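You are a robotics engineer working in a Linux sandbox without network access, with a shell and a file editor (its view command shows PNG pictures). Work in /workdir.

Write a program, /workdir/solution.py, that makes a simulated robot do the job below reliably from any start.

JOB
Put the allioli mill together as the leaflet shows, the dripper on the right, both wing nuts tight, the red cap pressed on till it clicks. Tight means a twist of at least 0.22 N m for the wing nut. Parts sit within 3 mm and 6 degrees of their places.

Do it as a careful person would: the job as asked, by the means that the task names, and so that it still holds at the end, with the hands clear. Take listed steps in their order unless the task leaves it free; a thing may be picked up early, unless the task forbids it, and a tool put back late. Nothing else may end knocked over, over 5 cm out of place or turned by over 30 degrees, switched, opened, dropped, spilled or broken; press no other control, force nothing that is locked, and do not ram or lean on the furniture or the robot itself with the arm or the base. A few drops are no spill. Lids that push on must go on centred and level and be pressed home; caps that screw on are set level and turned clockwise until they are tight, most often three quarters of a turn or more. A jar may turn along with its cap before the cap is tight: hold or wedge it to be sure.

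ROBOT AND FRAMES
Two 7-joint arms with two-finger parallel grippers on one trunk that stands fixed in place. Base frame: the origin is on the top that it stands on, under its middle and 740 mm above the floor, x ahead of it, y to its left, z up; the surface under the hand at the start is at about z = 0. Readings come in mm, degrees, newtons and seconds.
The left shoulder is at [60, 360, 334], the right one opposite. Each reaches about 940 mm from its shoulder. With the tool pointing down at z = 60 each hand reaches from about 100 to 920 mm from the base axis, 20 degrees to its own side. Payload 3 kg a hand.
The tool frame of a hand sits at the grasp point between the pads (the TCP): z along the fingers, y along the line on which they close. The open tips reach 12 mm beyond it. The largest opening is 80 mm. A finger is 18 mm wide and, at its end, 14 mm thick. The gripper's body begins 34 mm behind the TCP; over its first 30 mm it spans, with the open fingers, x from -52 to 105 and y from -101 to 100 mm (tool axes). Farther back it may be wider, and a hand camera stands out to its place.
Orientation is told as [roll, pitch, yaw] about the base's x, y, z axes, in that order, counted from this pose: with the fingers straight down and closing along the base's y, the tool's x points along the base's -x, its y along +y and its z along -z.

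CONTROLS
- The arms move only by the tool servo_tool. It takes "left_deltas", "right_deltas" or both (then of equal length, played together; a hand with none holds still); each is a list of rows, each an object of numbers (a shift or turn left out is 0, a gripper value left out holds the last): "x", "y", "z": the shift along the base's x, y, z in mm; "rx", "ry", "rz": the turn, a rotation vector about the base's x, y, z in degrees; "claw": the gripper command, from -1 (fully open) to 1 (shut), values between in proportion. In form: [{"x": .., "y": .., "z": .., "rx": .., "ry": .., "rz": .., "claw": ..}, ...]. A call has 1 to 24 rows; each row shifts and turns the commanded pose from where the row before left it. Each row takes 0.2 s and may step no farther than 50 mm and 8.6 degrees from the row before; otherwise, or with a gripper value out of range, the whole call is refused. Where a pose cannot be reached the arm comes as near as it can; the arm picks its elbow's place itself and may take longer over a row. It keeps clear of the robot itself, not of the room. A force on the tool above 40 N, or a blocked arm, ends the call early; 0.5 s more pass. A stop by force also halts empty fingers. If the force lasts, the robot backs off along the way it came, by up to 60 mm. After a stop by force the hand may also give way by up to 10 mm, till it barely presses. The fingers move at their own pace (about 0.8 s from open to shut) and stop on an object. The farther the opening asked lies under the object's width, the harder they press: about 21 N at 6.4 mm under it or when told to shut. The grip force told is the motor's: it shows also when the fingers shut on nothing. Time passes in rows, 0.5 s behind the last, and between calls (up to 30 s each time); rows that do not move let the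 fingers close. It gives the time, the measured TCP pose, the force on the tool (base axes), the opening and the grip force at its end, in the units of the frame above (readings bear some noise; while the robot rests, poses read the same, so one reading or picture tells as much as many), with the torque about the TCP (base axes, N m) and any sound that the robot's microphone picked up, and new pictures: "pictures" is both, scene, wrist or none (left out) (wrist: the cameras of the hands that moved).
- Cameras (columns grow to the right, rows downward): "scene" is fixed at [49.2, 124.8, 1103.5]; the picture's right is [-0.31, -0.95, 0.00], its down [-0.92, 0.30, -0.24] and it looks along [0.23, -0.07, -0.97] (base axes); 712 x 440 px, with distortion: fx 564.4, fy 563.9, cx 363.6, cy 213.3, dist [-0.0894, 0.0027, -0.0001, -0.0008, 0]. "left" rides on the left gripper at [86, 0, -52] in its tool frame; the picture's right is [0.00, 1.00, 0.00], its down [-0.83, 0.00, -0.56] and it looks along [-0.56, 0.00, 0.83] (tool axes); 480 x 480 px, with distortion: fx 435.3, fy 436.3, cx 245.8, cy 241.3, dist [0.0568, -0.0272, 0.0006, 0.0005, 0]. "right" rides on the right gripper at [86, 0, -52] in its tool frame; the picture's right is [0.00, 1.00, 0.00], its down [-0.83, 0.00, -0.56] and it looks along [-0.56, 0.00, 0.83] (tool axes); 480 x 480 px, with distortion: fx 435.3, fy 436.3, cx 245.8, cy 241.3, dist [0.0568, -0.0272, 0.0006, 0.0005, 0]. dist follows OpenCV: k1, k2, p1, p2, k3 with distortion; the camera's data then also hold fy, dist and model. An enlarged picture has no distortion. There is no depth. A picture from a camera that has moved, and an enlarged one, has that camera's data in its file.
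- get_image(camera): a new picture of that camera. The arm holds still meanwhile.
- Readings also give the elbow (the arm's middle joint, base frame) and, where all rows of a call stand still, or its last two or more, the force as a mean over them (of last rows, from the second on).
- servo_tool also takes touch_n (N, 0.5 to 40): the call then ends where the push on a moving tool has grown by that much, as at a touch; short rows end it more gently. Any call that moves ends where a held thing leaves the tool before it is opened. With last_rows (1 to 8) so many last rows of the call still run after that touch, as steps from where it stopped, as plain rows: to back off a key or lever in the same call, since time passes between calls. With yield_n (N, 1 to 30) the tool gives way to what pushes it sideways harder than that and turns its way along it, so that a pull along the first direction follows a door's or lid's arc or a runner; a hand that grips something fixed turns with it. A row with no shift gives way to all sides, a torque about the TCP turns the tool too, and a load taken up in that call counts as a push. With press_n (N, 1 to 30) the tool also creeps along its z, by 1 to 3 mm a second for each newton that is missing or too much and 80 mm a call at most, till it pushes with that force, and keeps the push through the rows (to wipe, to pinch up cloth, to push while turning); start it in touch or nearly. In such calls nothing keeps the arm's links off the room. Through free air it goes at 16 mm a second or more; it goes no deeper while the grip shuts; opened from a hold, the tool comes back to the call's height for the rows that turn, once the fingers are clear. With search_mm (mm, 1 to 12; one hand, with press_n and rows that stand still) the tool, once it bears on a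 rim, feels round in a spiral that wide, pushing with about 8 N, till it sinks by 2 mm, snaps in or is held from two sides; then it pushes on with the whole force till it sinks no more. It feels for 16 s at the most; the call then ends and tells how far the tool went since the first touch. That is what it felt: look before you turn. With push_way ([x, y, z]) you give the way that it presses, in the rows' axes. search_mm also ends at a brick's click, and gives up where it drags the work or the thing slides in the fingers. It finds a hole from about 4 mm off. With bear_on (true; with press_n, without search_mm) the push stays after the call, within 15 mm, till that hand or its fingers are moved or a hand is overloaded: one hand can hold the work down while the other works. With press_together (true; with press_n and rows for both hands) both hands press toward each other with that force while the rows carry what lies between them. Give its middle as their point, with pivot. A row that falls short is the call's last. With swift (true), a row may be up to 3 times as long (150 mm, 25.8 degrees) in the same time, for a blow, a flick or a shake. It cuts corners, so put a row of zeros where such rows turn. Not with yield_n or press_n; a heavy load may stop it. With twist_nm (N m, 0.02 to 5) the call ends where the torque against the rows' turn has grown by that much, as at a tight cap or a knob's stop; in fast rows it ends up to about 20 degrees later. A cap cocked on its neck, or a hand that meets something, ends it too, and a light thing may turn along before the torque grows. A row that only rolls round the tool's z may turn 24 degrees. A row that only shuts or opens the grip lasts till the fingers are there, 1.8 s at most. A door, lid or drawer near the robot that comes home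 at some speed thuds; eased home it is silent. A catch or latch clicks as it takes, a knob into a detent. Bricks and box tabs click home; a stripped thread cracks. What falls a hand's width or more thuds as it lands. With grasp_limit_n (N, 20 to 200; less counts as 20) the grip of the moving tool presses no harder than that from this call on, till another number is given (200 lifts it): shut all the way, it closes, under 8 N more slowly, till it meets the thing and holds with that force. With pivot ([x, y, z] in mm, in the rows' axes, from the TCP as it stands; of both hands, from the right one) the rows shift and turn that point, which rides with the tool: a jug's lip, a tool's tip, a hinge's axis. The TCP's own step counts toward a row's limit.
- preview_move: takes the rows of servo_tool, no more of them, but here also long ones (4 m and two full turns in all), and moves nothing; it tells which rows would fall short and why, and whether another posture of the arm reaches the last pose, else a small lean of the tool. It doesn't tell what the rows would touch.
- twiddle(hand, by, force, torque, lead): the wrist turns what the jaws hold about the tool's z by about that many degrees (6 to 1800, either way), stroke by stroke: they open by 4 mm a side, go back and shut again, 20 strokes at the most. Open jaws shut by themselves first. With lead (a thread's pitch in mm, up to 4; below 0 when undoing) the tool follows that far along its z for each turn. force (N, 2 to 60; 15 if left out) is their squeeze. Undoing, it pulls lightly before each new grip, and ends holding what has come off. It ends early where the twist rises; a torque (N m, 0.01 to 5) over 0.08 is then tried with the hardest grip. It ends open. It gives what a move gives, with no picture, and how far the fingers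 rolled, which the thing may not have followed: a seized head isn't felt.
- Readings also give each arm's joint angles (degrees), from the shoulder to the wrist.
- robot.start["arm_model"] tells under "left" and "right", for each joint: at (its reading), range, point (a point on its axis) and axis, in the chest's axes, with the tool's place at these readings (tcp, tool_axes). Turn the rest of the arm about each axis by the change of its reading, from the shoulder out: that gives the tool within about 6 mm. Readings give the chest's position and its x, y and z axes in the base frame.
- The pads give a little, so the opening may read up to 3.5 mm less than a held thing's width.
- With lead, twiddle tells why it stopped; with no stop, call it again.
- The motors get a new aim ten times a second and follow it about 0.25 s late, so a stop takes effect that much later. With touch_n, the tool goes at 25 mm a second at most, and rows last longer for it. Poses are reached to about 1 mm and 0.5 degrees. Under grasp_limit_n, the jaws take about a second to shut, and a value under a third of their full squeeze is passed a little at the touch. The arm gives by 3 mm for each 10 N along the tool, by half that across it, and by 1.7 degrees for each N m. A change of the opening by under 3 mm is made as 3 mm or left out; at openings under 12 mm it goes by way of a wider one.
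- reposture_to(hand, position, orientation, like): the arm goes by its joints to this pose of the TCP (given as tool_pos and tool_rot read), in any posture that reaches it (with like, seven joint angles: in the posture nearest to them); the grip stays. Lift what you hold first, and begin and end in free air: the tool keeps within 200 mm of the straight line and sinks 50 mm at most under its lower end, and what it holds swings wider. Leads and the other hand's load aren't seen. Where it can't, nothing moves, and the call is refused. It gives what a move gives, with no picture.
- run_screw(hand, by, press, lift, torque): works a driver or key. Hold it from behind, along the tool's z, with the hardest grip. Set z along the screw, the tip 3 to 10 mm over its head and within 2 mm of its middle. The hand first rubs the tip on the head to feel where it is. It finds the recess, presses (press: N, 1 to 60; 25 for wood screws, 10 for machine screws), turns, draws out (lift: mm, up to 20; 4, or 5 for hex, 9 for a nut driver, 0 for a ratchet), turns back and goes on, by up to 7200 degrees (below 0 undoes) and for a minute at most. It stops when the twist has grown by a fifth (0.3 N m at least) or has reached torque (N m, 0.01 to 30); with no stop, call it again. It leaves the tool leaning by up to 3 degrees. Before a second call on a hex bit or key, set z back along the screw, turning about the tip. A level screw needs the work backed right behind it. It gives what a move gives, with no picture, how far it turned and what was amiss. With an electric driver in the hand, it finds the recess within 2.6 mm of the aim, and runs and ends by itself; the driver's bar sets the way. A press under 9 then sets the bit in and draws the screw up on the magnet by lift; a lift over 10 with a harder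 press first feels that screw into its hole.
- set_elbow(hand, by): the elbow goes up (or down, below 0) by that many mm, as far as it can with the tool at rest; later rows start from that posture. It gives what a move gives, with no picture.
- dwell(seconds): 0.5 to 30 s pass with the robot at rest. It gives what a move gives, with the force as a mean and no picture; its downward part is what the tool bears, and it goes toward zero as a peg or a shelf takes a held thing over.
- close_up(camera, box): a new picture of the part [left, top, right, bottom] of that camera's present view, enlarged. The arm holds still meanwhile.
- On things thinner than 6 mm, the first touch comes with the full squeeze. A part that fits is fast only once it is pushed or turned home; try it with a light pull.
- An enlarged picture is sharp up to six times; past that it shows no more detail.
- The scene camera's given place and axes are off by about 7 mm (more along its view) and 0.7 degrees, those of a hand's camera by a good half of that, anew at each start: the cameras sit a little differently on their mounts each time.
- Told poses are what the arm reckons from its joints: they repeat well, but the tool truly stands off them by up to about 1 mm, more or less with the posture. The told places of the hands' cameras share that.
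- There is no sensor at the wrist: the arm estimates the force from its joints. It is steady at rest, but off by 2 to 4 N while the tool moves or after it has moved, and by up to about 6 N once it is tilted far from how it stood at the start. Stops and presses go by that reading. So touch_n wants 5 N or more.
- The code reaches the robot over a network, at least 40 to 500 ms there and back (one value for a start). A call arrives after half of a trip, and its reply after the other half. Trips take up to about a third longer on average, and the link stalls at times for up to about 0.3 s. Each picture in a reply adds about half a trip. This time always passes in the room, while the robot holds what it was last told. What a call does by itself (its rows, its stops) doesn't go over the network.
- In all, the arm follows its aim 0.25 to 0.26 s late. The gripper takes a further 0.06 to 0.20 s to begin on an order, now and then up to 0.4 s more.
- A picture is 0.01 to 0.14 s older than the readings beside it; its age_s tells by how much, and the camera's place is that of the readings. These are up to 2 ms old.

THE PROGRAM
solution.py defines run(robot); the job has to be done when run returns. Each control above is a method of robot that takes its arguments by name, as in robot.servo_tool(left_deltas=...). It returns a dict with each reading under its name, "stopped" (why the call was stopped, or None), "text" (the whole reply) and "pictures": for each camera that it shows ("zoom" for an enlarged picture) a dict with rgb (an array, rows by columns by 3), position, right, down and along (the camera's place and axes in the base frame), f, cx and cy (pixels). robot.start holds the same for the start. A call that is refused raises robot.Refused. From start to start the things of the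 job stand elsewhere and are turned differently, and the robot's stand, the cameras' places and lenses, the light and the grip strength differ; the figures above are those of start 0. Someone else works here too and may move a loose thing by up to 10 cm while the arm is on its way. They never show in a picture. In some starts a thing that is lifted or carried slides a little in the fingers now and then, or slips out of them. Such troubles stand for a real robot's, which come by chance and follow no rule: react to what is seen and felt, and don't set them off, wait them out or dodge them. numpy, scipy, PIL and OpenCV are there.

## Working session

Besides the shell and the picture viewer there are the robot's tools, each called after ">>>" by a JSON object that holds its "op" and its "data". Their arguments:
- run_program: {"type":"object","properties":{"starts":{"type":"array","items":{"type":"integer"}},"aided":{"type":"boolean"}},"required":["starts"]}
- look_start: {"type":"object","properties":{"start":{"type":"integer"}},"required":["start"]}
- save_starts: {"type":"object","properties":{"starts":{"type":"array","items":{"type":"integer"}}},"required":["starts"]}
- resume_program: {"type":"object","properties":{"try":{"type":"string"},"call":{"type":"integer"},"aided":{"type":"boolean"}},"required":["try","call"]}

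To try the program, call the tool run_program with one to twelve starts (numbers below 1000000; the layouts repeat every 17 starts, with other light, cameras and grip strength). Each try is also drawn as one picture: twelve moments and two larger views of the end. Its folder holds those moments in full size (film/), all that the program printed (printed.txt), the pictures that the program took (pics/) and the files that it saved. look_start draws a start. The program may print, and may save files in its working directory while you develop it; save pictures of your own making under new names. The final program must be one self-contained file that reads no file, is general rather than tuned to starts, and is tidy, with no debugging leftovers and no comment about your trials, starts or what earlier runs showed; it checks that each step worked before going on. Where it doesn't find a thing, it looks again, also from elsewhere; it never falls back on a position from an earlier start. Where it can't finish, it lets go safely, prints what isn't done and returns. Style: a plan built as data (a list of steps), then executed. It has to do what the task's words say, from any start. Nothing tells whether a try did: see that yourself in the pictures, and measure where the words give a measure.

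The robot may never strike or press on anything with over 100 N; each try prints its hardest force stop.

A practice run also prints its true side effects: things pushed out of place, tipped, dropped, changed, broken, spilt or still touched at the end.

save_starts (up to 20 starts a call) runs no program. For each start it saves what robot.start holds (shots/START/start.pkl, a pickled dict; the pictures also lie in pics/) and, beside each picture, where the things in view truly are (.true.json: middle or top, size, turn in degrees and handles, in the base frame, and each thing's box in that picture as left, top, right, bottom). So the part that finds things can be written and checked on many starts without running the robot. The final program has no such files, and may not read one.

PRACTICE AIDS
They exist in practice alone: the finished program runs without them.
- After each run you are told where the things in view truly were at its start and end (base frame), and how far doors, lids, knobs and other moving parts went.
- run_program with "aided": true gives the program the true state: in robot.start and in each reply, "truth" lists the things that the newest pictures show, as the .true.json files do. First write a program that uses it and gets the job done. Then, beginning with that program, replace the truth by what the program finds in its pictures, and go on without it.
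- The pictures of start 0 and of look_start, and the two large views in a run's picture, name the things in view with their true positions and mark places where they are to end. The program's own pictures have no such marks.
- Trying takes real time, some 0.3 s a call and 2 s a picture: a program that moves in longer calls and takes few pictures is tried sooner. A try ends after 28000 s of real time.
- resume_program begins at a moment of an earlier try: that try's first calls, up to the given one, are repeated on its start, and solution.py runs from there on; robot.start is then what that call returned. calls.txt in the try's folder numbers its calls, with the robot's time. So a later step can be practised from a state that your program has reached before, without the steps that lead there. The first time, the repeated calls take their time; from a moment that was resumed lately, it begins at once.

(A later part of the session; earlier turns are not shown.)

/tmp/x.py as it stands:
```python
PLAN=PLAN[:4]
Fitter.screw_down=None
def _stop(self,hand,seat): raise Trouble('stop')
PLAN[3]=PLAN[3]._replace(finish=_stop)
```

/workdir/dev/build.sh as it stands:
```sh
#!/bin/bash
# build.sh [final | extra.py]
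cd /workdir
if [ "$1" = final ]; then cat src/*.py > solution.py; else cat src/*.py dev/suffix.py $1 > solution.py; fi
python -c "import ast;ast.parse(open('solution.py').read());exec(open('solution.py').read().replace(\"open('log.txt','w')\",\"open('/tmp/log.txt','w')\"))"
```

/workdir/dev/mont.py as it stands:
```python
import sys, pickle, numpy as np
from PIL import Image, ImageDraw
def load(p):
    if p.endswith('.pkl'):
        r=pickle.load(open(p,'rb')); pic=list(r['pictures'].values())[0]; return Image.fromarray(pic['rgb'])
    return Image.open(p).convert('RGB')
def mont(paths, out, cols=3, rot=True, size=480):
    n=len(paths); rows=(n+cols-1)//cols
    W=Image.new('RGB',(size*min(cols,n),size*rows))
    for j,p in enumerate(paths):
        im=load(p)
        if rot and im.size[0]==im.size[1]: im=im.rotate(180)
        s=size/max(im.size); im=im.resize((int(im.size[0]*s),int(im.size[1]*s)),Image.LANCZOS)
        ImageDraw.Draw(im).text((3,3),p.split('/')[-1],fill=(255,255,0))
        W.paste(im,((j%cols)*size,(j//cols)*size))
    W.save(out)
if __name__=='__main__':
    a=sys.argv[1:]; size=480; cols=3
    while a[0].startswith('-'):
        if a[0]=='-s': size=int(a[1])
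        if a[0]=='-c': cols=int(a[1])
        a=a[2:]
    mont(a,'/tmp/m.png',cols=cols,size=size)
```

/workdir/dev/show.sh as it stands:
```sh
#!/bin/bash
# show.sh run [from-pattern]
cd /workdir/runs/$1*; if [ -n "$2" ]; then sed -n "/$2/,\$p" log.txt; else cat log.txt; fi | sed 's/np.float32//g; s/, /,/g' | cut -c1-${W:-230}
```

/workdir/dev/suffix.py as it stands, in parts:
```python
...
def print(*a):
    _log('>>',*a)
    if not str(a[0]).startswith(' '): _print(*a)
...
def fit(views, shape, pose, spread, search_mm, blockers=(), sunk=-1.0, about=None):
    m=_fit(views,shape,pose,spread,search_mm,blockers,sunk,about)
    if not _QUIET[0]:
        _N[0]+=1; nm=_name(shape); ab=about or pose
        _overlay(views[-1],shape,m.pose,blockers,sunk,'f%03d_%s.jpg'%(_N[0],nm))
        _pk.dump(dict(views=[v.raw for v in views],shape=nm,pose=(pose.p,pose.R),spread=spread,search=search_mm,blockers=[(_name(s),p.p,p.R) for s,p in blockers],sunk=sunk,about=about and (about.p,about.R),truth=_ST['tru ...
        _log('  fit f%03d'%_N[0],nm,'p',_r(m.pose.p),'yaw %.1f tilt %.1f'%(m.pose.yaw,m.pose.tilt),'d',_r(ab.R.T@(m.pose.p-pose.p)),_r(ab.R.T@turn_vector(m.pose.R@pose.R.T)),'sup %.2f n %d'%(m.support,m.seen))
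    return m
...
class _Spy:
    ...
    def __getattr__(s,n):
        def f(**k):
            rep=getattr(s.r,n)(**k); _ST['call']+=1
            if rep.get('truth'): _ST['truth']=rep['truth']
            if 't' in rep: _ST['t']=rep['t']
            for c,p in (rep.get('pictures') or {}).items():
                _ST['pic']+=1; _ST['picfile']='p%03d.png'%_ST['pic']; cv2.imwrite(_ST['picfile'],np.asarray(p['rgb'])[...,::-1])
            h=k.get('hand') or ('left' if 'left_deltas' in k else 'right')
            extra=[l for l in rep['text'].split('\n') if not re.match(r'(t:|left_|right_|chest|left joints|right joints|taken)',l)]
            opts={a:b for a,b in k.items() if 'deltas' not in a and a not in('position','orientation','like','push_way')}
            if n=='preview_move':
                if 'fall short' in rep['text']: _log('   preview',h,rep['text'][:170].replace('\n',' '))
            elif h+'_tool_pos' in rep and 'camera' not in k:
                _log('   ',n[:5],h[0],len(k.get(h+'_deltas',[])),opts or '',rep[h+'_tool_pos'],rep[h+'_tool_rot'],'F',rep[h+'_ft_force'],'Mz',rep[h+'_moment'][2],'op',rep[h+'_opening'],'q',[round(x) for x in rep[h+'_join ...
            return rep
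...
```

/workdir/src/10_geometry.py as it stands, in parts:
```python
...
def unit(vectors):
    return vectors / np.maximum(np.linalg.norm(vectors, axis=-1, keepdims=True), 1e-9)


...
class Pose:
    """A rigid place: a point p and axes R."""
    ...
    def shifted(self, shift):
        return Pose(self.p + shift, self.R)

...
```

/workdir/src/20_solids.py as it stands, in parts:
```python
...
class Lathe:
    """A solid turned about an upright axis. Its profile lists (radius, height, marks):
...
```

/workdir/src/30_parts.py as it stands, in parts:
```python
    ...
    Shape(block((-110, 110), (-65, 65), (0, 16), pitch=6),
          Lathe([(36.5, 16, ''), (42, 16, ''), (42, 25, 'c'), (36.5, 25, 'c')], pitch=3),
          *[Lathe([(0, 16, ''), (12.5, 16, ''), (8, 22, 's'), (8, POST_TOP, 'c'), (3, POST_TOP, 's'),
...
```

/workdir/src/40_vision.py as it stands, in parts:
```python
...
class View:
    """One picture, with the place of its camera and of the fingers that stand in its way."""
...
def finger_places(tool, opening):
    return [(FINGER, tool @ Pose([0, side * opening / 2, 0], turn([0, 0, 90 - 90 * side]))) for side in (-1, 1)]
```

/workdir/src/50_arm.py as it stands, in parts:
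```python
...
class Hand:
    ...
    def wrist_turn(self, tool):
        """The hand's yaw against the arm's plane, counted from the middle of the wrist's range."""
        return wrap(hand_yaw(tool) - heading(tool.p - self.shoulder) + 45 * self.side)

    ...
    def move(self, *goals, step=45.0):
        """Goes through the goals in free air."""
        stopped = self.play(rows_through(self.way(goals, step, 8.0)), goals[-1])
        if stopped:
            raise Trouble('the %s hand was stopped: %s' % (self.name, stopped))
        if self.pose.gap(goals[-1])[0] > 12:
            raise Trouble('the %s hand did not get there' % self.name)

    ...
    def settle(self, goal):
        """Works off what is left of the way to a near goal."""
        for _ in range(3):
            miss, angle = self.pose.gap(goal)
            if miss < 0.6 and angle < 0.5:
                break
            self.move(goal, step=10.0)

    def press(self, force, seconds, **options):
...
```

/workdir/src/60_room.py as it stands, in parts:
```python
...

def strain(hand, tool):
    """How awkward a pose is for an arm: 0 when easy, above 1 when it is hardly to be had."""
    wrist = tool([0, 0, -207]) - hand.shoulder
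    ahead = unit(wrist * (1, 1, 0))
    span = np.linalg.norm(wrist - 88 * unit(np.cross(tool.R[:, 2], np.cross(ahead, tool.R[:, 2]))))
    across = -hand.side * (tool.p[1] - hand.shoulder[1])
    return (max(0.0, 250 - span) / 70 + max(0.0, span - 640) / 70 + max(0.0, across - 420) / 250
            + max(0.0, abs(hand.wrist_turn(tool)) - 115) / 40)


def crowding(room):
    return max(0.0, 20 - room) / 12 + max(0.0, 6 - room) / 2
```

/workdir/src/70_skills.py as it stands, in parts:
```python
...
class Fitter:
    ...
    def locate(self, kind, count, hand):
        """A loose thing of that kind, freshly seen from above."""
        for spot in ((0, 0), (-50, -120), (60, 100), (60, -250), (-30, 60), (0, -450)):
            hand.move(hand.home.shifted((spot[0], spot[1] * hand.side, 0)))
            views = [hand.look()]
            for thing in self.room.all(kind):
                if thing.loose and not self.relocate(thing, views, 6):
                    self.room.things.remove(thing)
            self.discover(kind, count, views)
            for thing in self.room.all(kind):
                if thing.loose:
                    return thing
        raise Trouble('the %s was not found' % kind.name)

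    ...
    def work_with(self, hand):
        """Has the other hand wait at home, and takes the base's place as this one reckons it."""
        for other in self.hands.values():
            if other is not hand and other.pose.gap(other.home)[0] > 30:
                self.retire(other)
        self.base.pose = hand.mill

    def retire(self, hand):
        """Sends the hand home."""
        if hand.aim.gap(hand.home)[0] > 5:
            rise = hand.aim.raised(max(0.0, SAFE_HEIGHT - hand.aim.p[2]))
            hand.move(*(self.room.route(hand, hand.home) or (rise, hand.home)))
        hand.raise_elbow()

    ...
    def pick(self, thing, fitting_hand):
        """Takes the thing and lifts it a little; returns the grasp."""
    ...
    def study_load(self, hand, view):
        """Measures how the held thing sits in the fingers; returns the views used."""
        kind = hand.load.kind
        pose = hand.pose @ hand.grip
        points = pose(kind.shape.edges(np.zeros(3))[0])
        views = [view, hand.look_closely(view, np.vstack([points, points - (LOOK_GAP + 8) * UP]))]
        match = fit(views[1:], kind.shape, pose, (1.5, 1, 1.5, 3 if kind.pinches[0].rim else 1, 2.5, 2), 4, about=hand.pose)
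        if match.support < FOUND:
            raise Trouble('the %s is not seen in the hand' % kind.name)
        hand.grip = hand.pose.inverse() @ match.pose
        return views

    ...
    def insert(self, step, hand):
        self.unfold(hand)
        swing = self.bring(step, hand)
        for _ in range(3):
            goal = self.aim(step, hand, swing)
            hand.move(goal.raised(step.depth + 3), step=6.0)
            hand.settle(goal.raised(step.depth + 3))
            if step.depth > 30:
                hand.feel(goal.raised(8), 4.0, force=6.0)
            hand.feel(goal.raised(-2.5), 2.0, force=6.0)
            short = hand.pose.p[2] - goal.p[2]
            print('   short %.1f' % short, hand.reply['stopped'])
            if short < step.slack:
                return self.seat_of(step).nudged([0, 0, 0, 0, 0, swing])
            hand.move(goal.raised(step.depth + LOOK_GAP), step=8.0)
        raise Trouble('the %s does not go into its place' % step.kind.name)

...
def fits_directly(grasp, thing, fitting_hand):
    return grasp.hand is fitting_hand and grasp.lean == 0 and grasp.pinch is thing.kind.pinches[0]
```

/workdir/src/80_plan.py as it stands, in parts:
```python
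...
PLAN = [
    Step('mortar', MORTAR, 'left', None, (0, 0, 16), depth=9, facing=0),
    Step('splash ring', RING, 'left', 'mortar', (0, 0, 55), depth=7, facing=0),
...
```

```bash
cd /workdir && cat > dev/ed.py <<'E'
def sub(p,a,b):
    p='/workdir/'+p; s=open(p).read(); assert s.count(a)==1,(p,a,s.count(a)); open(p,'w').write(s.replace(a,b))
def between(p,a,b,new):
    p='/workdir/'+p; s=open(p).read(); i=s.index(a); j=s.index(b,i) if b else len(s); open(p,'w').write(s[:i]+new+s[j:])
G,S,P,V,A,R,K,L='src/10_geometry.py src/20_solids.py src/30_parts.py src/40_vision.py src/50_arm.py src/60_room.py src/70_skills.py src/80_plan.py'.split()
E
python - <<'E'
exec(open('/workdir/dev/ed.py').read())
between(R,'def strain','def crowding','''def strain(hand, tool):
    """How awkward it is for an arm to go up and down at a pose: 0 when easy, above 1 when hardly possible."""
    wrist = tool([0, 0, -207]) - hand.shoulder
    ahead = np.cross(tool.R[:, 2], np.cross(wrist * (1, 1, 0), tool.R[:, 2]))
    span = np.hypot(*(wrist - 88 * unit(ahead))[:2])
    across = -hand.side * (tool.p[1] - hand.shoulder[1])
    return (max(0.0, 245 - span) / 25 + max(0.0, span - 620) / 60 + max(0.0, across - 450) / 250
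            + max(0.0, abs(hand.wrist_turn(tool)) - 120) / 30)


''')
sub(K,"    return grasp.hand is fitting_hand and grasp.lean == 0 and grasp.pinch is thing.kind.pinches[0]",
"""    return (grasp.hand is fitting_hand and grasp.pinch is thing.kind.pinches[0]
            and (grasp.lean == 0 or bool(grasp.pinch.rim)))""")
sub('dev/suffix.py',"'q',[round(x) for x in rep[h+'_joint angles']] if len(k.get(h+'_deltas',[0]*9))>8 else '',","[round(x) for x in rep[h+'_joint angles']] if len(k.get(h+'_deltas',[0]*9))>8 else '',")
E
dev/build.sh /tmp/x.py
```

```text
(no output)
```

>>> {"op": "run_program", "data": {"starts": [3], "aided": true}}

```text
start 3: the program ran to its end; ended at 102 s after 67 calls; force stops 0; side effects: none; picture: runs/014_start3/film.png
truly, at the start (base frame, mm): small yellow mortar middle [226.0, 226.0, 31.0], turned -80.0 degrees; splash ring middle [223.0, 378.0, 13.0], turned -79.0 degrees; mill bridge middle [438.0, 266.0, 21.0], turned -87.0 degrees; amber oil dripper middle [474.0, -254.0, 47.0], turned -100.0 degrees; dripper lid middle [308.0, -289.0, 12.0], turned -97.0 degrees; beater middle [459.0, -337.0, 97.0], turned -100.0 degrees; green crank middle [359.0, -401.0, 20.0], turned -93.0 degrees; wing nut middle [210.0, -148.0, 11.0], turned -139.0 degrees; wing nut middle [451.0, -100.0, 11.0], turned -48.0 degrees; red hub cap middle [292.0, -187.0, 9.0], turned -71.0 degrees; allioli mill leaflet middle [602.0, 84.0, 133.0], turned -89.0 degrees; beater holder middle [466.0, -298.0, 49.0], turned -100.0 degrees; bridge rest middle [438.0, 266.0, 7.0], turned -87.0 degrees
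truly, at the end (base frame, mm): small yellow mortar middle [300.0, 0.0, 49.0], turned -95.0 degrees; splash ring middle [267.0, 416.0, 13.0], turned -81.0 degrees; mill bridge middle [438.0, 266.0, 21.0], turned -87.0 degrees; amber oil dripper middle [474.0, -254.0, 47.0], turned -100.0 degrees; dripper lid middle [308.0, -289.0, 12.0], turned -97.0 degrees; beater middle [459.0, -337.0, 97.0], turned -100.0 degrees; green crank middle [359.0, -401.0, 20.0], turned -93.0 degrees; wing nut middle [210.0, -148.0, 11.0], turned -139.0 degrees; wing nut middle [451.0, -100.0, 11.0], turned -48.0 degrees; red hub cap middle [292.0, -187.0, 9.0], turned -71.0 degrees; bridge rest middle [438.0, 266.0, 7.0], turned -87.0 degrees; beater holder middle [466.0, -298.0, 49.0], turned -100.0 degrees
mortar
splash ring
ile "solution.py", line 1275, in run
    fitter.perform(step)
    ~~~~~~~~~~~~~~^^^^^^
  File "solution.py", line 1223, in perform
    thing = self.fetch(step)
  File "solution.py", line 1165, in fetch
    grasp = self.pick(thing, hand)
  File "solution.py", line 1086, in pick
    raise Trouble('the %s is not where it was' % thing.kind.name)
<run_path>.Trouble: the splash ring is not where it was
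```

```bash
cd /workdir && dev/show.sh 014 '>> mortar'
```

```text
[ 32    50] >> mortar
[ 33    56]     servo l 1  [381.9,300.1,410.9] [0.2,33.9,-0.1] F [0.1,-3.2,1.3] Mz -0.36 op 79.9   
[ 34    56]   fit f001 MORTAR p [228.6,225.5,0.0] yaw 0.0 tilt 0.0 d [-0.1,-0.3,0.0] [0.0,0.0,0.0] sup 0.87 n 246
[ 36    60]     servo l 1  [381.9,300.1,410.8] [0.2,33.9,-0.1] F [0.1,-3.2,1.3] Mz -0.36 op 26.5   
[ 37    64]     servo l 12  [290.2,209.9,104.6] [-10.4,29.6,-80.2] F [-1.1,-1.3,1.6] Mz -0.26 op 26.5 [34,-1,4,159,-14,52,-28]  
[ 37    64]  approach ('mortar','left','pinch',0,'yaw',-75,'lean',30,'room 11.4 strain 0.00') 3.5s
[ 38    64]   fit f002 MORTAR p [228.5,225.9,0.0] yaw 0.0 tilt 0.0 d [-0.2,0.5,0.0] [0.0,0.0,0.0] sup 0.61 n 141
[ 39    65]     servo l 2  [283.9,222.9,83.2] [-10.4,29.6,-80.1] F [0.3,-2.1,1.5] Mz -0.15 op 26.5   
[ 40    68]     servo l 8 {'touch_n': 8.0} [274.6,237.8,53.0] [-10.4,29.6,-80.1] F [1.1,-2.5,1.2] Mz -0.2 op 26.5   
[ 41    68]   fit f003 MORTAR p [227.5,225.5,0.0] yaw 0.0 tilt 0.0 d [-1.0,-0.5,0.0] [0.0,0.0,0.0] sup 0.73 n 77
[ 42    69]     servo l 1  [273.5,237.4,53.2] [-10.4,29.6,-80.1] F [1.1,-2.0,1.5] Mz -0.18 op 26.5   
[ 43    70]     servo l 1  [273.4,237.2,53.5] [-10.8,29.6,-80.2] F [-0.1,-2.6,3.7] Mz -0.15 op 7.6   
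[ 44    71]     servo l 3  [273.4,237.0,65.0] [-10.0,29.6,-79.9] F [0.2,-1.8,-5.2] Mz -0.15 op 7.6   
[ 46    76]     servo l 18  [348.7,-0.5,92.7] [-10.7,29.6,-95.2] F [-0.6,-0.8,-3.2] Mz -0.07 op 7.6 [45,25,10,122,-16,65,-27]  
[ 48    76]   fit f004 MORTAR p [302.5,1.5,35.7] yaw -15.3 tilt 1.6 d [-0.4,1.6,3.5] [-0.9,1.3,-0.4] sup 0.83 n 75
[ 48    76]   fit f005 BASE p [300.8,-0.3,0.1] yaw -89.8 tilt 0.0 d [0.3,-0.3,0.0] [0.0,0.0,0.0] sup 0.82 n 231
[ 49    78]     servo l 2  [348.0,-0.1,84.6] [-11.5,28.6,-95.2] F [-0.6,-1.3,-1.3] Mz -0.13 op 7.6   
[ 50    81]     servo l 8 {'touch_n': 6.0} [347.3,-0.0,75.9] [-11.7,28.5,-95.3] F [0.0,-0.6,-3.4] Mz -0.16 op 7.6  stopped in row 7 (left hand): the force on the tool changed by as much as was asked; the commanded pose now lies on
[ 50    81] >>    short 3.6 stopped in row 7 (left hand): the force on the tool changed by as much as was asked; the commanded pose now lies on the row's line,as far along as the tool got
[ 51    82]     servo l 3  [348.4,-1.3,94.9] [-12.1,28.2,-95.0] F [0.5,-1.6,-3.6] Mz -0.14 op 7.6   
[ 53    82]   fit f006 MORTAR p [302.2,-0.6,37.4] yaw -14.6 tilt 1.0 d [-0.1,1.6,1.5] [-0.9,0.6,-0.5] sup 0.78 n 77
[ 53    82]   fit f007 BASE p [300.9,0.1,0.1] yaw -89.8 tilt 0.0 d [-0.4,0.1,0.0] [0.0,0.0,0.0] sup 0.77 n 259
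[ 54    84]     servo l 2  [348.4,0.2,84.8] [-12.8,27.2,-95.3] F [-0.1,-1.2,-3.0] Mz 0.0 op 7.6   
[ 55    85]     servo l 1  [348.3,0.1,85.1] [-12.7,27.2,-95.3] F [-0.1,-1.1,-3.1] Mz 0.01 op 7.6   
[ 56    87]     servo l 8 {'touch_n': 6.0} [347.8,0.5,74.7] [-12.8,27.2,-95.4] F [-0.2,-1.3,-2.5] Mz -0.08 op 7.6  stopped in row 8 (left hand): the force on the tool changed by as much as was asked; the commanded pose now lies on
[ 56    87] >>    short 1.6 stopped in row 8 (left hand): the force on the tool changed by as much as was asked; the commanded pose now lies on the row's line,as far along as the tool got
[ 57    88]     servo l 1  [347.9,0.5,74.7] [-12.8,27.2,-95.4] F [-0.3,-1.6,0.5] Mz -0.09 op 26.5   
[ 58    90]     servo l 2  [350.1,-6.9,88.2] [-12.8,27.2,-95.4] F [1.6,0.0,-0.4] Mz -0.12 op 26.5   
[ 59    91]     servo l 2  [358.8,-28.6,127.1] [-12.8,27.2,-95.4] F [-0.1,-1.0,-0.3] Mz -0.14 op 26.5   
[ 59    91] >> splash ring
[ 61    94]     servo l 14  [380.8,299.5,410.5] [-0.3,34.0,-0.4] F [0.5,-3.2,-0.3] Mz -0.49 op 26.5 [17,-19,-8,125,3,107,10]  
[ 62    96]     servo l 1  [381.0,299.1,410.2] [-0.3,34.1,-0.5] F [0.4,-3.3,-0.4] Mz -0.48 op 26.5   
[ 63    96]   fit f008 RING p [224.6,377.6,0.0] yaw 0.0 tilt 0.0 d [0.3,-0.1,0.0] [0.0,0.0,0.0] sup 0.93 n 447
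[ 65    99]     servo l 1  [382.0,299.8,410.3] [-0.3,34.1,0.0] F [0.1,-2.8,0.2] Mz -0.47 op 23.6   
[ 66   102]     servo l 11  [275.1,409.9,70.8] [0.0,42.2,-15.3] F [0.7,-1.5,1.2] Mz -0.47 op 23.6 [10,7,-14,160,-14,54,-7]  
[ 66   102]  approach ('splash ring','left','pinch',0,'yaw',-15,'lean',42,'room 11.7 strain 0.08') 2.7s
[ 67   102]   fit f009 RING p [215.8,371.3,0.0] yaw 0.0 tilt 0.0 d [-8.7,-6.3,0.0] [0.0,0.0,0.0] sup 0.08 n 264
[ 67   102] Traceback (most recent call last):
  File "solution.py",line 1341,in run
    try: _run(_Spy(robot))
         ~~~~^^^^^^^^^^^^^
  File "solution.py",line 1275,in run
    fitter.perform(step)
    ~~~~~~~~~~~~~~^^^^^^
  File "solution.py",line 1223,in perform
    thing = self.fetch(step)
  File "solution.py",line 1165,in fetch
    grasp = self.pick(thing,hand)
  File "solution.py",line 1086,in pick
    raise Trouble('the %s is not where it was' % thing.kind.name)
<run_path>.Trouble: the splash ring is not where it was
```

```bash
cd /workdir/runs/014_start3 && python -c "
import pickle
for f in (3,4,6,8):
    d=pickle.load(open('f%03d.pkl'%f,'rb'))
    print([t for t in d['truth'] if 'mortar' in t['name']])
"; python ../../dev/mont.py -s 500 -c 3 f00[2-7]*.jpg
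```

```text
[{'name': 'small yellow mortar', 'centre': [226.0, 226.0, 31.0], 'size': [104.0, 104.0, 62.0], 'yaw': -80.0, 'tilt': 0, 'foot_top_z': [0.0, 62.0]}]
[{'name': 'small yellow mortar', 'centre': [303.0, 1.0, 70.0], 'size': [104.0, 104.0, 62.0], 'yaw': -95.0, 'tilt': 1, 'foot_top_z': [37.0, 102.0]}]
[{'name': 'small yellow mortar', 'centre': [302.0, -1.0, 72.0], 'size': [104.0, 104.0, 62.0], 'yaw': -94.0, 'tilt': 1, 'foot_top_z': [40.0, 104.0]}]
[{'name': 'small yellow mortar', 'centre': [300.0, 0.0, 49.0], 'size': [104.0, 104.0, 62.0], 'yaw': -95.0, 'tilt': 0, 'foot_top_z': [18.0, 80.0]}]
```

View /tmp/m.png

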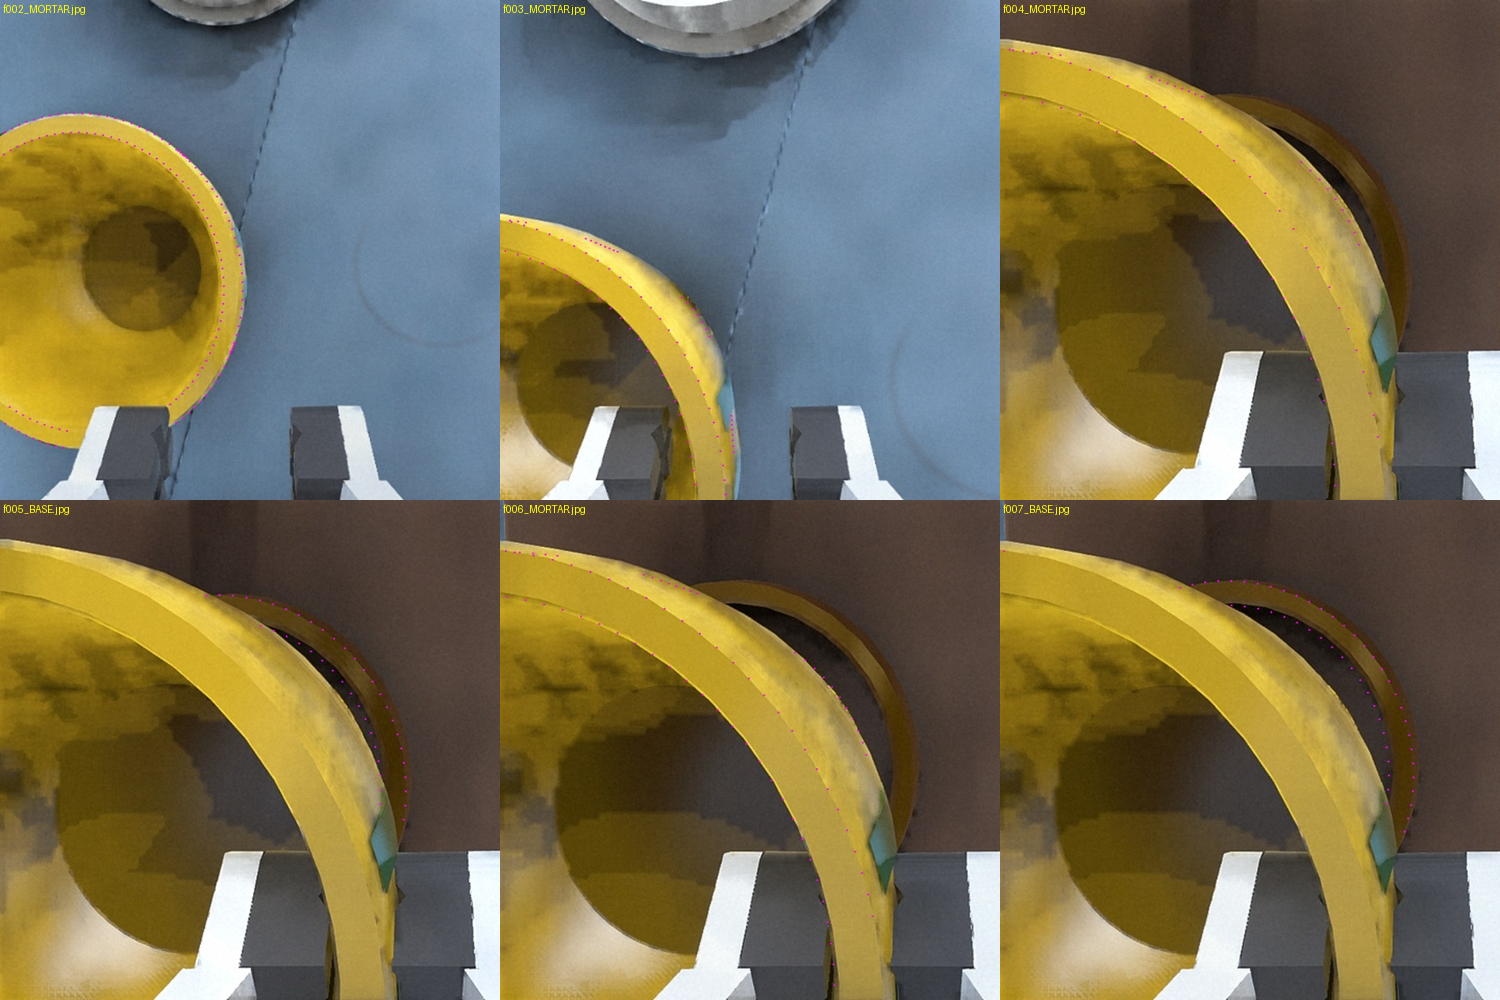

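```bash
cd /workdir && python - <<'E'
exec(open('/workdir/dev/ed.py').read())
sub(L,"None, (0, 0, 16), depth=9","None, (0, 0, 18), depth=7")
sub(P,"Lathe([(36.5, 16, ''), (42, 16, ''), (42, 25, 'c'), (36.5, 25, 'c')], pitch=3)","Lathe([(37.5, 16, ''), (42, 16, ''), (42, 25, 'c'), (37.5, 25, 'c')], pitch=3)")
sub(K,"""        for _ in range(3):
            self.work_with(hand)
            self.retire(hand)
            thing = self.locate(step.kind, step.count, hand)
            grasp = self.pick(thing, hand)
""","""        for _ in range(6):
            self.work_with(hand)
            self.retire(hand)
            thing = self.locate(step.kind, step.count, hand)
            try:
                grasp = self.pick(thing, hand)
            except Trouble as trouble:
                print(trouble)
                continue
""")
sub(K,"match = fit(views[1:], kind.shape, pose, (1.5, 1, 1.5,","match = fit(views, kind.shape, pose, (1.5, 1, 1.0,")
sub(K,"            hand.move(hand.home.shifted((spot[0], spot[1] * hand.side, 0)))\n","            hand.settle(hand.home.shifted((spot[0], spot[1] * hand.side, 0)))\n" if 0 else "            if any(spot):\n                hand.move(hand.home.shifted((spot[0], spot[1] * hand.side, 0)))\n")
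sub('dev/suffix.py',"rep['stopped'] or '',' | '.join(extra)[:300])","'STOP' if rep['stopped'] else '',' | '.join(extra)[:400].replace('stopped: stopped in','').replace('the force on the tool changed by as much as was asked; the commanded pose now lies on the row\\'s line, as far along as the tool got','touch'))")
sub(K,"print('   short %.1f' % short, hand.reply['stopped'])","print('   short %.1f' % short)")
E
dev/build.sh /tmp/x.py
```

```text
(no output)
```

>>> {"op": "run_program", "data": {"starts": [3], "aided": true}}

```text
start 3: the program ran to its end; ended at 128 s after 90 calls; force stops 0; side effects: am guard is still touched; picture: runs/015_start3/film.png
truly, at the start (base frame, mm): small yellow mortar middle [226.0, 226.0, 31.0], turned -80.0 degrees; splash ring middle [223.0, 378.0, 13.0], turned -79.0 degrees; mill bridge middle [438.0, 266.0, 21.0], turned -87.0 degrees; amber oil dripper middle [474.0, -254.0, 47.0], turned -100.0 degrees; dripper lid middle [308.0, -289.0, 12.0], turned -97.0 degrees; beater middle [459.0, -337.0, 97.0], turned -100.0 degrees; green crank middle [359.0, -401.0, 20.0], turned -93.0 degrees; wing nut middle [210.0, -148.0, 11.0], turned -139.0 degrees; wing nut middle [451.0, -100.0, 11.0], turned -48.0 degrees; red hub cap middle [292.0, -187.0, 9.0], turned -71.0 degrees; allioli mill leaflet middle [602.0, 84.0, 133.0], turned -89.0 degrees; beater holder middle [466.0, -298.0, 49.0], turned -100.0 degrees; bridge rest middle [438.0, 266.0, 7.0], turned -87.0 degrees
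truly, at the end (base frame, mm): small yellow mortar middle [300.0, 1.0, 49.0], turned -94.0 degrees; splash ring middle [305.0, 2.0, 104.0], turned -156.0 degrees; mill bridge middle [438.0, 266.0, 21.0], turned -87.0 degrees; amber oil dripper middle [474.0, -254.0, 47.0], turned -100.0 degrees; dripper lid middle [308.0, -289.0, 12.0], turned -97.0 degrees; beater middle [459.0, -337.0, 97.0], turned -100.0 degrees; green crank middle [359.0, -401.0, 20.0], turned -93.0 degrees; wing nut middle [210.0, -148.0, 11.0], turned -139.0 degrees; wing nut middle [451.0, -100.0, 11.0], turned -48.0 degrees; red hub cap middle [292.0, -187.0, 9.0], turned -71.0 degrees; allioli mill leaflet middle [602.0, 84.0, 133.0], turned -89.0 degrees; bridge rest middle [438.0, 266.0, 7.0], turned -87.0 degrees; beater holder middle [466.0, -298.0, 49.0], turned -100.0 degrees
mortar
splash ring
   try: _run(_Spy(robot))
         ~~~~^^^^^^^^^^^^^
  File "solution.py", line 1280, in run
    fitter.perform(step)
    ~~~~~~~~~~~~~~^^^^^^
  File "solution.py", line 1230, in perform
    seat = self.insert(step, hand)
  File "solution.py", line 1225, in insert
    raise Trouble('the %s does not go into its place' % step.kind.name)
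<run_path>.Trouble: the splash ring does not go into its place
```

```bash
cd /workdir && dev/show.sh 015 '>> splash'
```

```text
[ 54    85] >> splash ring
[ 56    88]     servo l 14  [380.8,300.2,409.9] [-0.3,34.2,-0.2] F [-0.4,-0.7,-0.9] Mz -0.33 op 26.5 [18,-19,-10,125,3,107,10]  
[ 57    88]   fit f006 RING p [224.3,377.5,0.0] yaw 0.0 tilt 0.0 d [-0.0,-0.2,0.0] [0.0,0.0,0.0] sup 0.94 n 449
[ 59    92]     servo l 1  [380.8,300.2,409.9] [-0.3,34.2,-0.3] F [-0.4,-0.7,-0.9] Mz -0.33 op 23.6   
[ 60    94]     servo l 11  [274.1,409.1,71.1] [-0.1,42.1,-15.1] F [1.5,-2.7,0.7] Mz -0.48 op 23.6 [14,7,-18,161,-13,54,-8]  
[ 60    94]  approach ('splash ring','left','pinch',0,'yaw',-15,'lean',42,'room 11.7 strain 0.09') 2.7s
[ 61    94]   fit f007 RING p [224.4,378.8,0.0] yaw 0.0 tilt 0.0 d [0.1,1.3,0.0] [0.0,0.0,0.0] sup 0.78 n 294
[ 62    96]     servo l 2  [257.8,414.3,51.8] [0.2,41.8,-15.0] F [1.4,-0.3,0.8] Mz -0.26 op 23.6   
[ 63    98]     servo l 7 {'touch_n': 8.0} [235.7,421.0,26.4] [0.1,41.8,-15.0] F [0.9,-0.8,2.6] Mz -0.3 op 23.6   
[ 64    98]   fit f008 RING p [224.5,378.8,0.0] yaw 0.0 tilt 0.0 d [0.1,0.0,0.0] [0.0,0.0,0.0] sup 0.87 n 148
[ 65   100]     servo l 1  [235.8,420.9,26.5] [0.2,41.8,-15.0] F [1.0,-0.7,2.6] Mz -0.3 op 4.7   
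[ 66   101]     servo l 3  [235.8,421.1,38.0] [0.2,41.8,-15.0] F [0.4,-1.7,-0.6] Mz -0.45 op 4.7   
[ 68   107]     servo l 22  [344.9,-0.6,120.3] [0.1,41.8,-89.5] F [0.9,-1.6,2.2] Mz 0.04 op 4.7 [51,25,9,117,-24,77,-16]  
[ 70   107]   fit f009 RING p [297.7,-1.3,97.7] yaw -74.3 tilt 6.1 d [2.3,-3.5,-3.0] [4.4,-1.4,3.8] sup 0.52 n 227
[ 70   107]   fit f010 MORTAR p [302.0,1.1,18.2] yaw -14.9 tilt 0.0 d [0.8,1.5,0.0] [0.0,0.0,0.0] sup 0.34 n 92
[ 71   109]     servo l 2  [346.1,-0.7,110.8] [8.6,42.9,-84.4] F [-0.1,-1.6,1.1] Mz 0.01 op 4.7   
[ 72   110]     servo l 1  [346.0,-0.7,110.6] [8.5,42.8,-84.5] F [-0.1,-1.5,1.2] Mz 0.01 op 4.7   
[ 73   112]     servo l 7 {'touch_n': 6.0} [346.4,-0.9,107.9] [8.5,42.8,-84.5] F [-0.2,-1.4,2.9] Mz -0.11 op 4.7  STOP stopped in row 4 (left hand): touch
[ 73   112] >>    short 7.3
[ 74   113]     servo l 2  [344.4,-0.1,121.5] [7.9,43.2,-84.4] F [0.3,-1.9,-0.5] Mz -0.12 op 4.7   
[ 76   113]   fit f011 RING p [299.2,0.1,95.5] yaw -74.3 tilt 2.2 d [0.8,-0.3,-0.9] [1.5,0.3,1.2] sup 0.59 n 220
[ 76   113]   fit f012 MORTAR p [299.1,0.0,18.2] yaw -14.9 tilt 0.0 d [-1.8,-0.3,0.0] [0.0,0.0,0.0] sup 1.00 n 24
[ 77   115]     servo l 2  [344.7,-0.1,110.5] [10.5,42.5,-83.1] F [-0.2,0.1,1.6] Mz 0.11 op 4.7   
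[ 78   116]     servo l 1  [344.6,-0.1,110.6] [10.5,42.5,-83.1] F [-0.2,0.0,1.6] Mz 0.11 op 4.7   
[ 79   117]     servo l 1  [344.6,-0.1,110.6] [10.5,42.5,-83.1] F [-0.2,0.1,1.5] Mz 0.11 op 4.7   
[ 80   118]     servo l 1  [344.8,-0.6,111.0] [10.5,42.5,-83.1] F [-0.6,0.2,0.4] Mz -0.06 op 4.7   
[ 81   119]     servo l 7 {'touch_n': 6.0} [345.3,-1.0,107.5] [10.4,42.6,-83.1] F [0.6,-1.9,3.2] Mz 0.04 op 4.7  STOP stopped in row 5 (left hand): touch
[ 81   119] >>    short 6.6
[ 82   120]     servo l 2  [345.0,0.2,121.6] [11.1,42.1,-83.1] F [0.5,-2.8,-2.1] Mz -0.06 op 4.7   
[ 84   120]   fit f013 RING p [299.9,1.4,94.2] yaw -75.5 tilt 0.6 d [1.0,-1.0,0.0] [0.3,0.4,0.9] sup 0.58 n 231
[ 84   120]   fit f014 MORTAR p [301.1,-0.1,18.2] yaw -14.9 tilt 0.0 d [0.2,0.1,0.0] [0.0,0.0,0.0] sup 0.92 n 24
[ 85   122]     servo l 2  [345.2,0.2,110.9] [11.9,41.7,-82.0] F [0.7,-2.3,0.8] Mz 0.1 op 4.7   
[ 86   123]     servo l 1  [345.4,-0.1,111.4] [11.9,41.6,-82.0] F [0.9,-2.2,0.9] Mz 0.1 op 4.7   
[ 87   124]     servo l 1  [345.4,-0.1,111.3] [11.9,41.6,-82.0] F [0.9,-2.2,0.9] Mz 0.1 op 4.7   
[ 88   125]     servo l 1  [346.0,-1.2,110.9] [11.9,42.1,-82.0] F [0.7,-2.0,-0.5] Mz 0.0 op 4.7   
[ 89   126]     servo l 7 {'touch_n': 6.0} [346.2,-1.1,108.4] [11.9,42.2,-82.0] F [-0.3,-2.9,1.3] Mz -0.04 op 4.7  STOP stopped in row 4 (left hand): touch
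[ 89   126] >>    short 7.3
[ 90   128]     servo l 2  [346.2,-1.2,121.6] [11.9,41.6,-82.0] F [1.6,-2.5,-1.9] Mz 0.09 op 4.7   
[ 90   128] Traceback (most recent call last):
  File "solution.py",line 1346,in run
    try: _run(_Spy(robot))
         ~~~~^^^^^^^^^^^^^
  File "solution.py",line 1280,in run
    fitter.perform(step)
    ~~~~~~~~~~~~~~^^^^^^
  File "solution.py",line 1230,in perform
    seat = self.insert(step,hand)
  File "solution.py",line 1225,in insert
    raise Trouble('the %s does not go into its place' % step.kind.name)
<run_path>.Trouble: the splash ring does not go into its place
```

```bash
cd /workdir && cat >> dev/lib.py <<'E'
def rawview(raw,folder):
    f,pic,mount,p,Rm,op=raw; pic=dict(pic); pic['rgb']=cv2.imread(folder+'/'+f)[...,::-1]
    v=View(pic,mount,finger_places(Pose(p,Rm),op)); v.tool=Pose(p,Rm); v.opening=op; return v
def shape_of(n):
    v=globals()[n]; return v.shape if isinstance(v,Kind) else v
def loadfit(f):
    import os
    d=pickle.load(open(f,'rb')); fo=os.path.dirname(f) or '.'
    d['views']=[rawview(r,fo) for r in d['views']]; d['name']=d['shape']; d['shape']=shape_of(d['shape']); d['pose']=Pose(*d['pose'])
    d['blockers']=[(shape_of(n),Pose(p,Rm)) for n,p,Rm in d['blockers'] if n!='x']; d['about']=d['about'] and Pose(*d['about']); return d
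def refit(d,**k):
    a=dict(views=d['views'],shape=d['shape'],pose=d['pose'],spread=d['spread'],search_mm=d['search'],blockers=d['blockers'],sunk=d['sunk'],about=d['about']); a.update(k); return fit(**a)
def truth_of(d,word): return [(t['centre'],t['yaw'],t['tilt'],t['foot_top_z']) for t in d['truth'] or [] if word in t['name']]
E
cd runs/015_start3 && python -c "
import pickle
for f in (9,11,13):
    d=pickle.load(open('f%03d.pkl'%f,'rb'))
    print([t for t in d['truth'] if 'splash' in t['name']])
"; python ../../dev/mont.py -s 500 -c 3 f007*.jpg f008*.jpg f009*.jpg f010*.jpg f011*.jpg f013*.jpg
```

```text
[{'name': 'splash ring', 'centre': [302.0, 3.0, 108.0], 'size': [102.0, 102.0, 26.0], 'yaw': -155.0, 'tilt': 1, 'foot_top_z': [94.0, 123.0]}]
[{'name': 'splash ring', 'centre': [303.0, 3.0, 106.0], 'size': [102.0, 102.0, 26.0], 'yaw': -156.0, 'tilt': 3, 'foot_top_z': [90.0, 122.0]}]
[{'name': 'splash ring', 'centre': [304.0, 5.0, 105.0], 'size': [102.0, 102.0, 26.0], 'yaw': -156.0, 'tilt': 4, 'foot_top_z': [88.0, 123.0]}]
```

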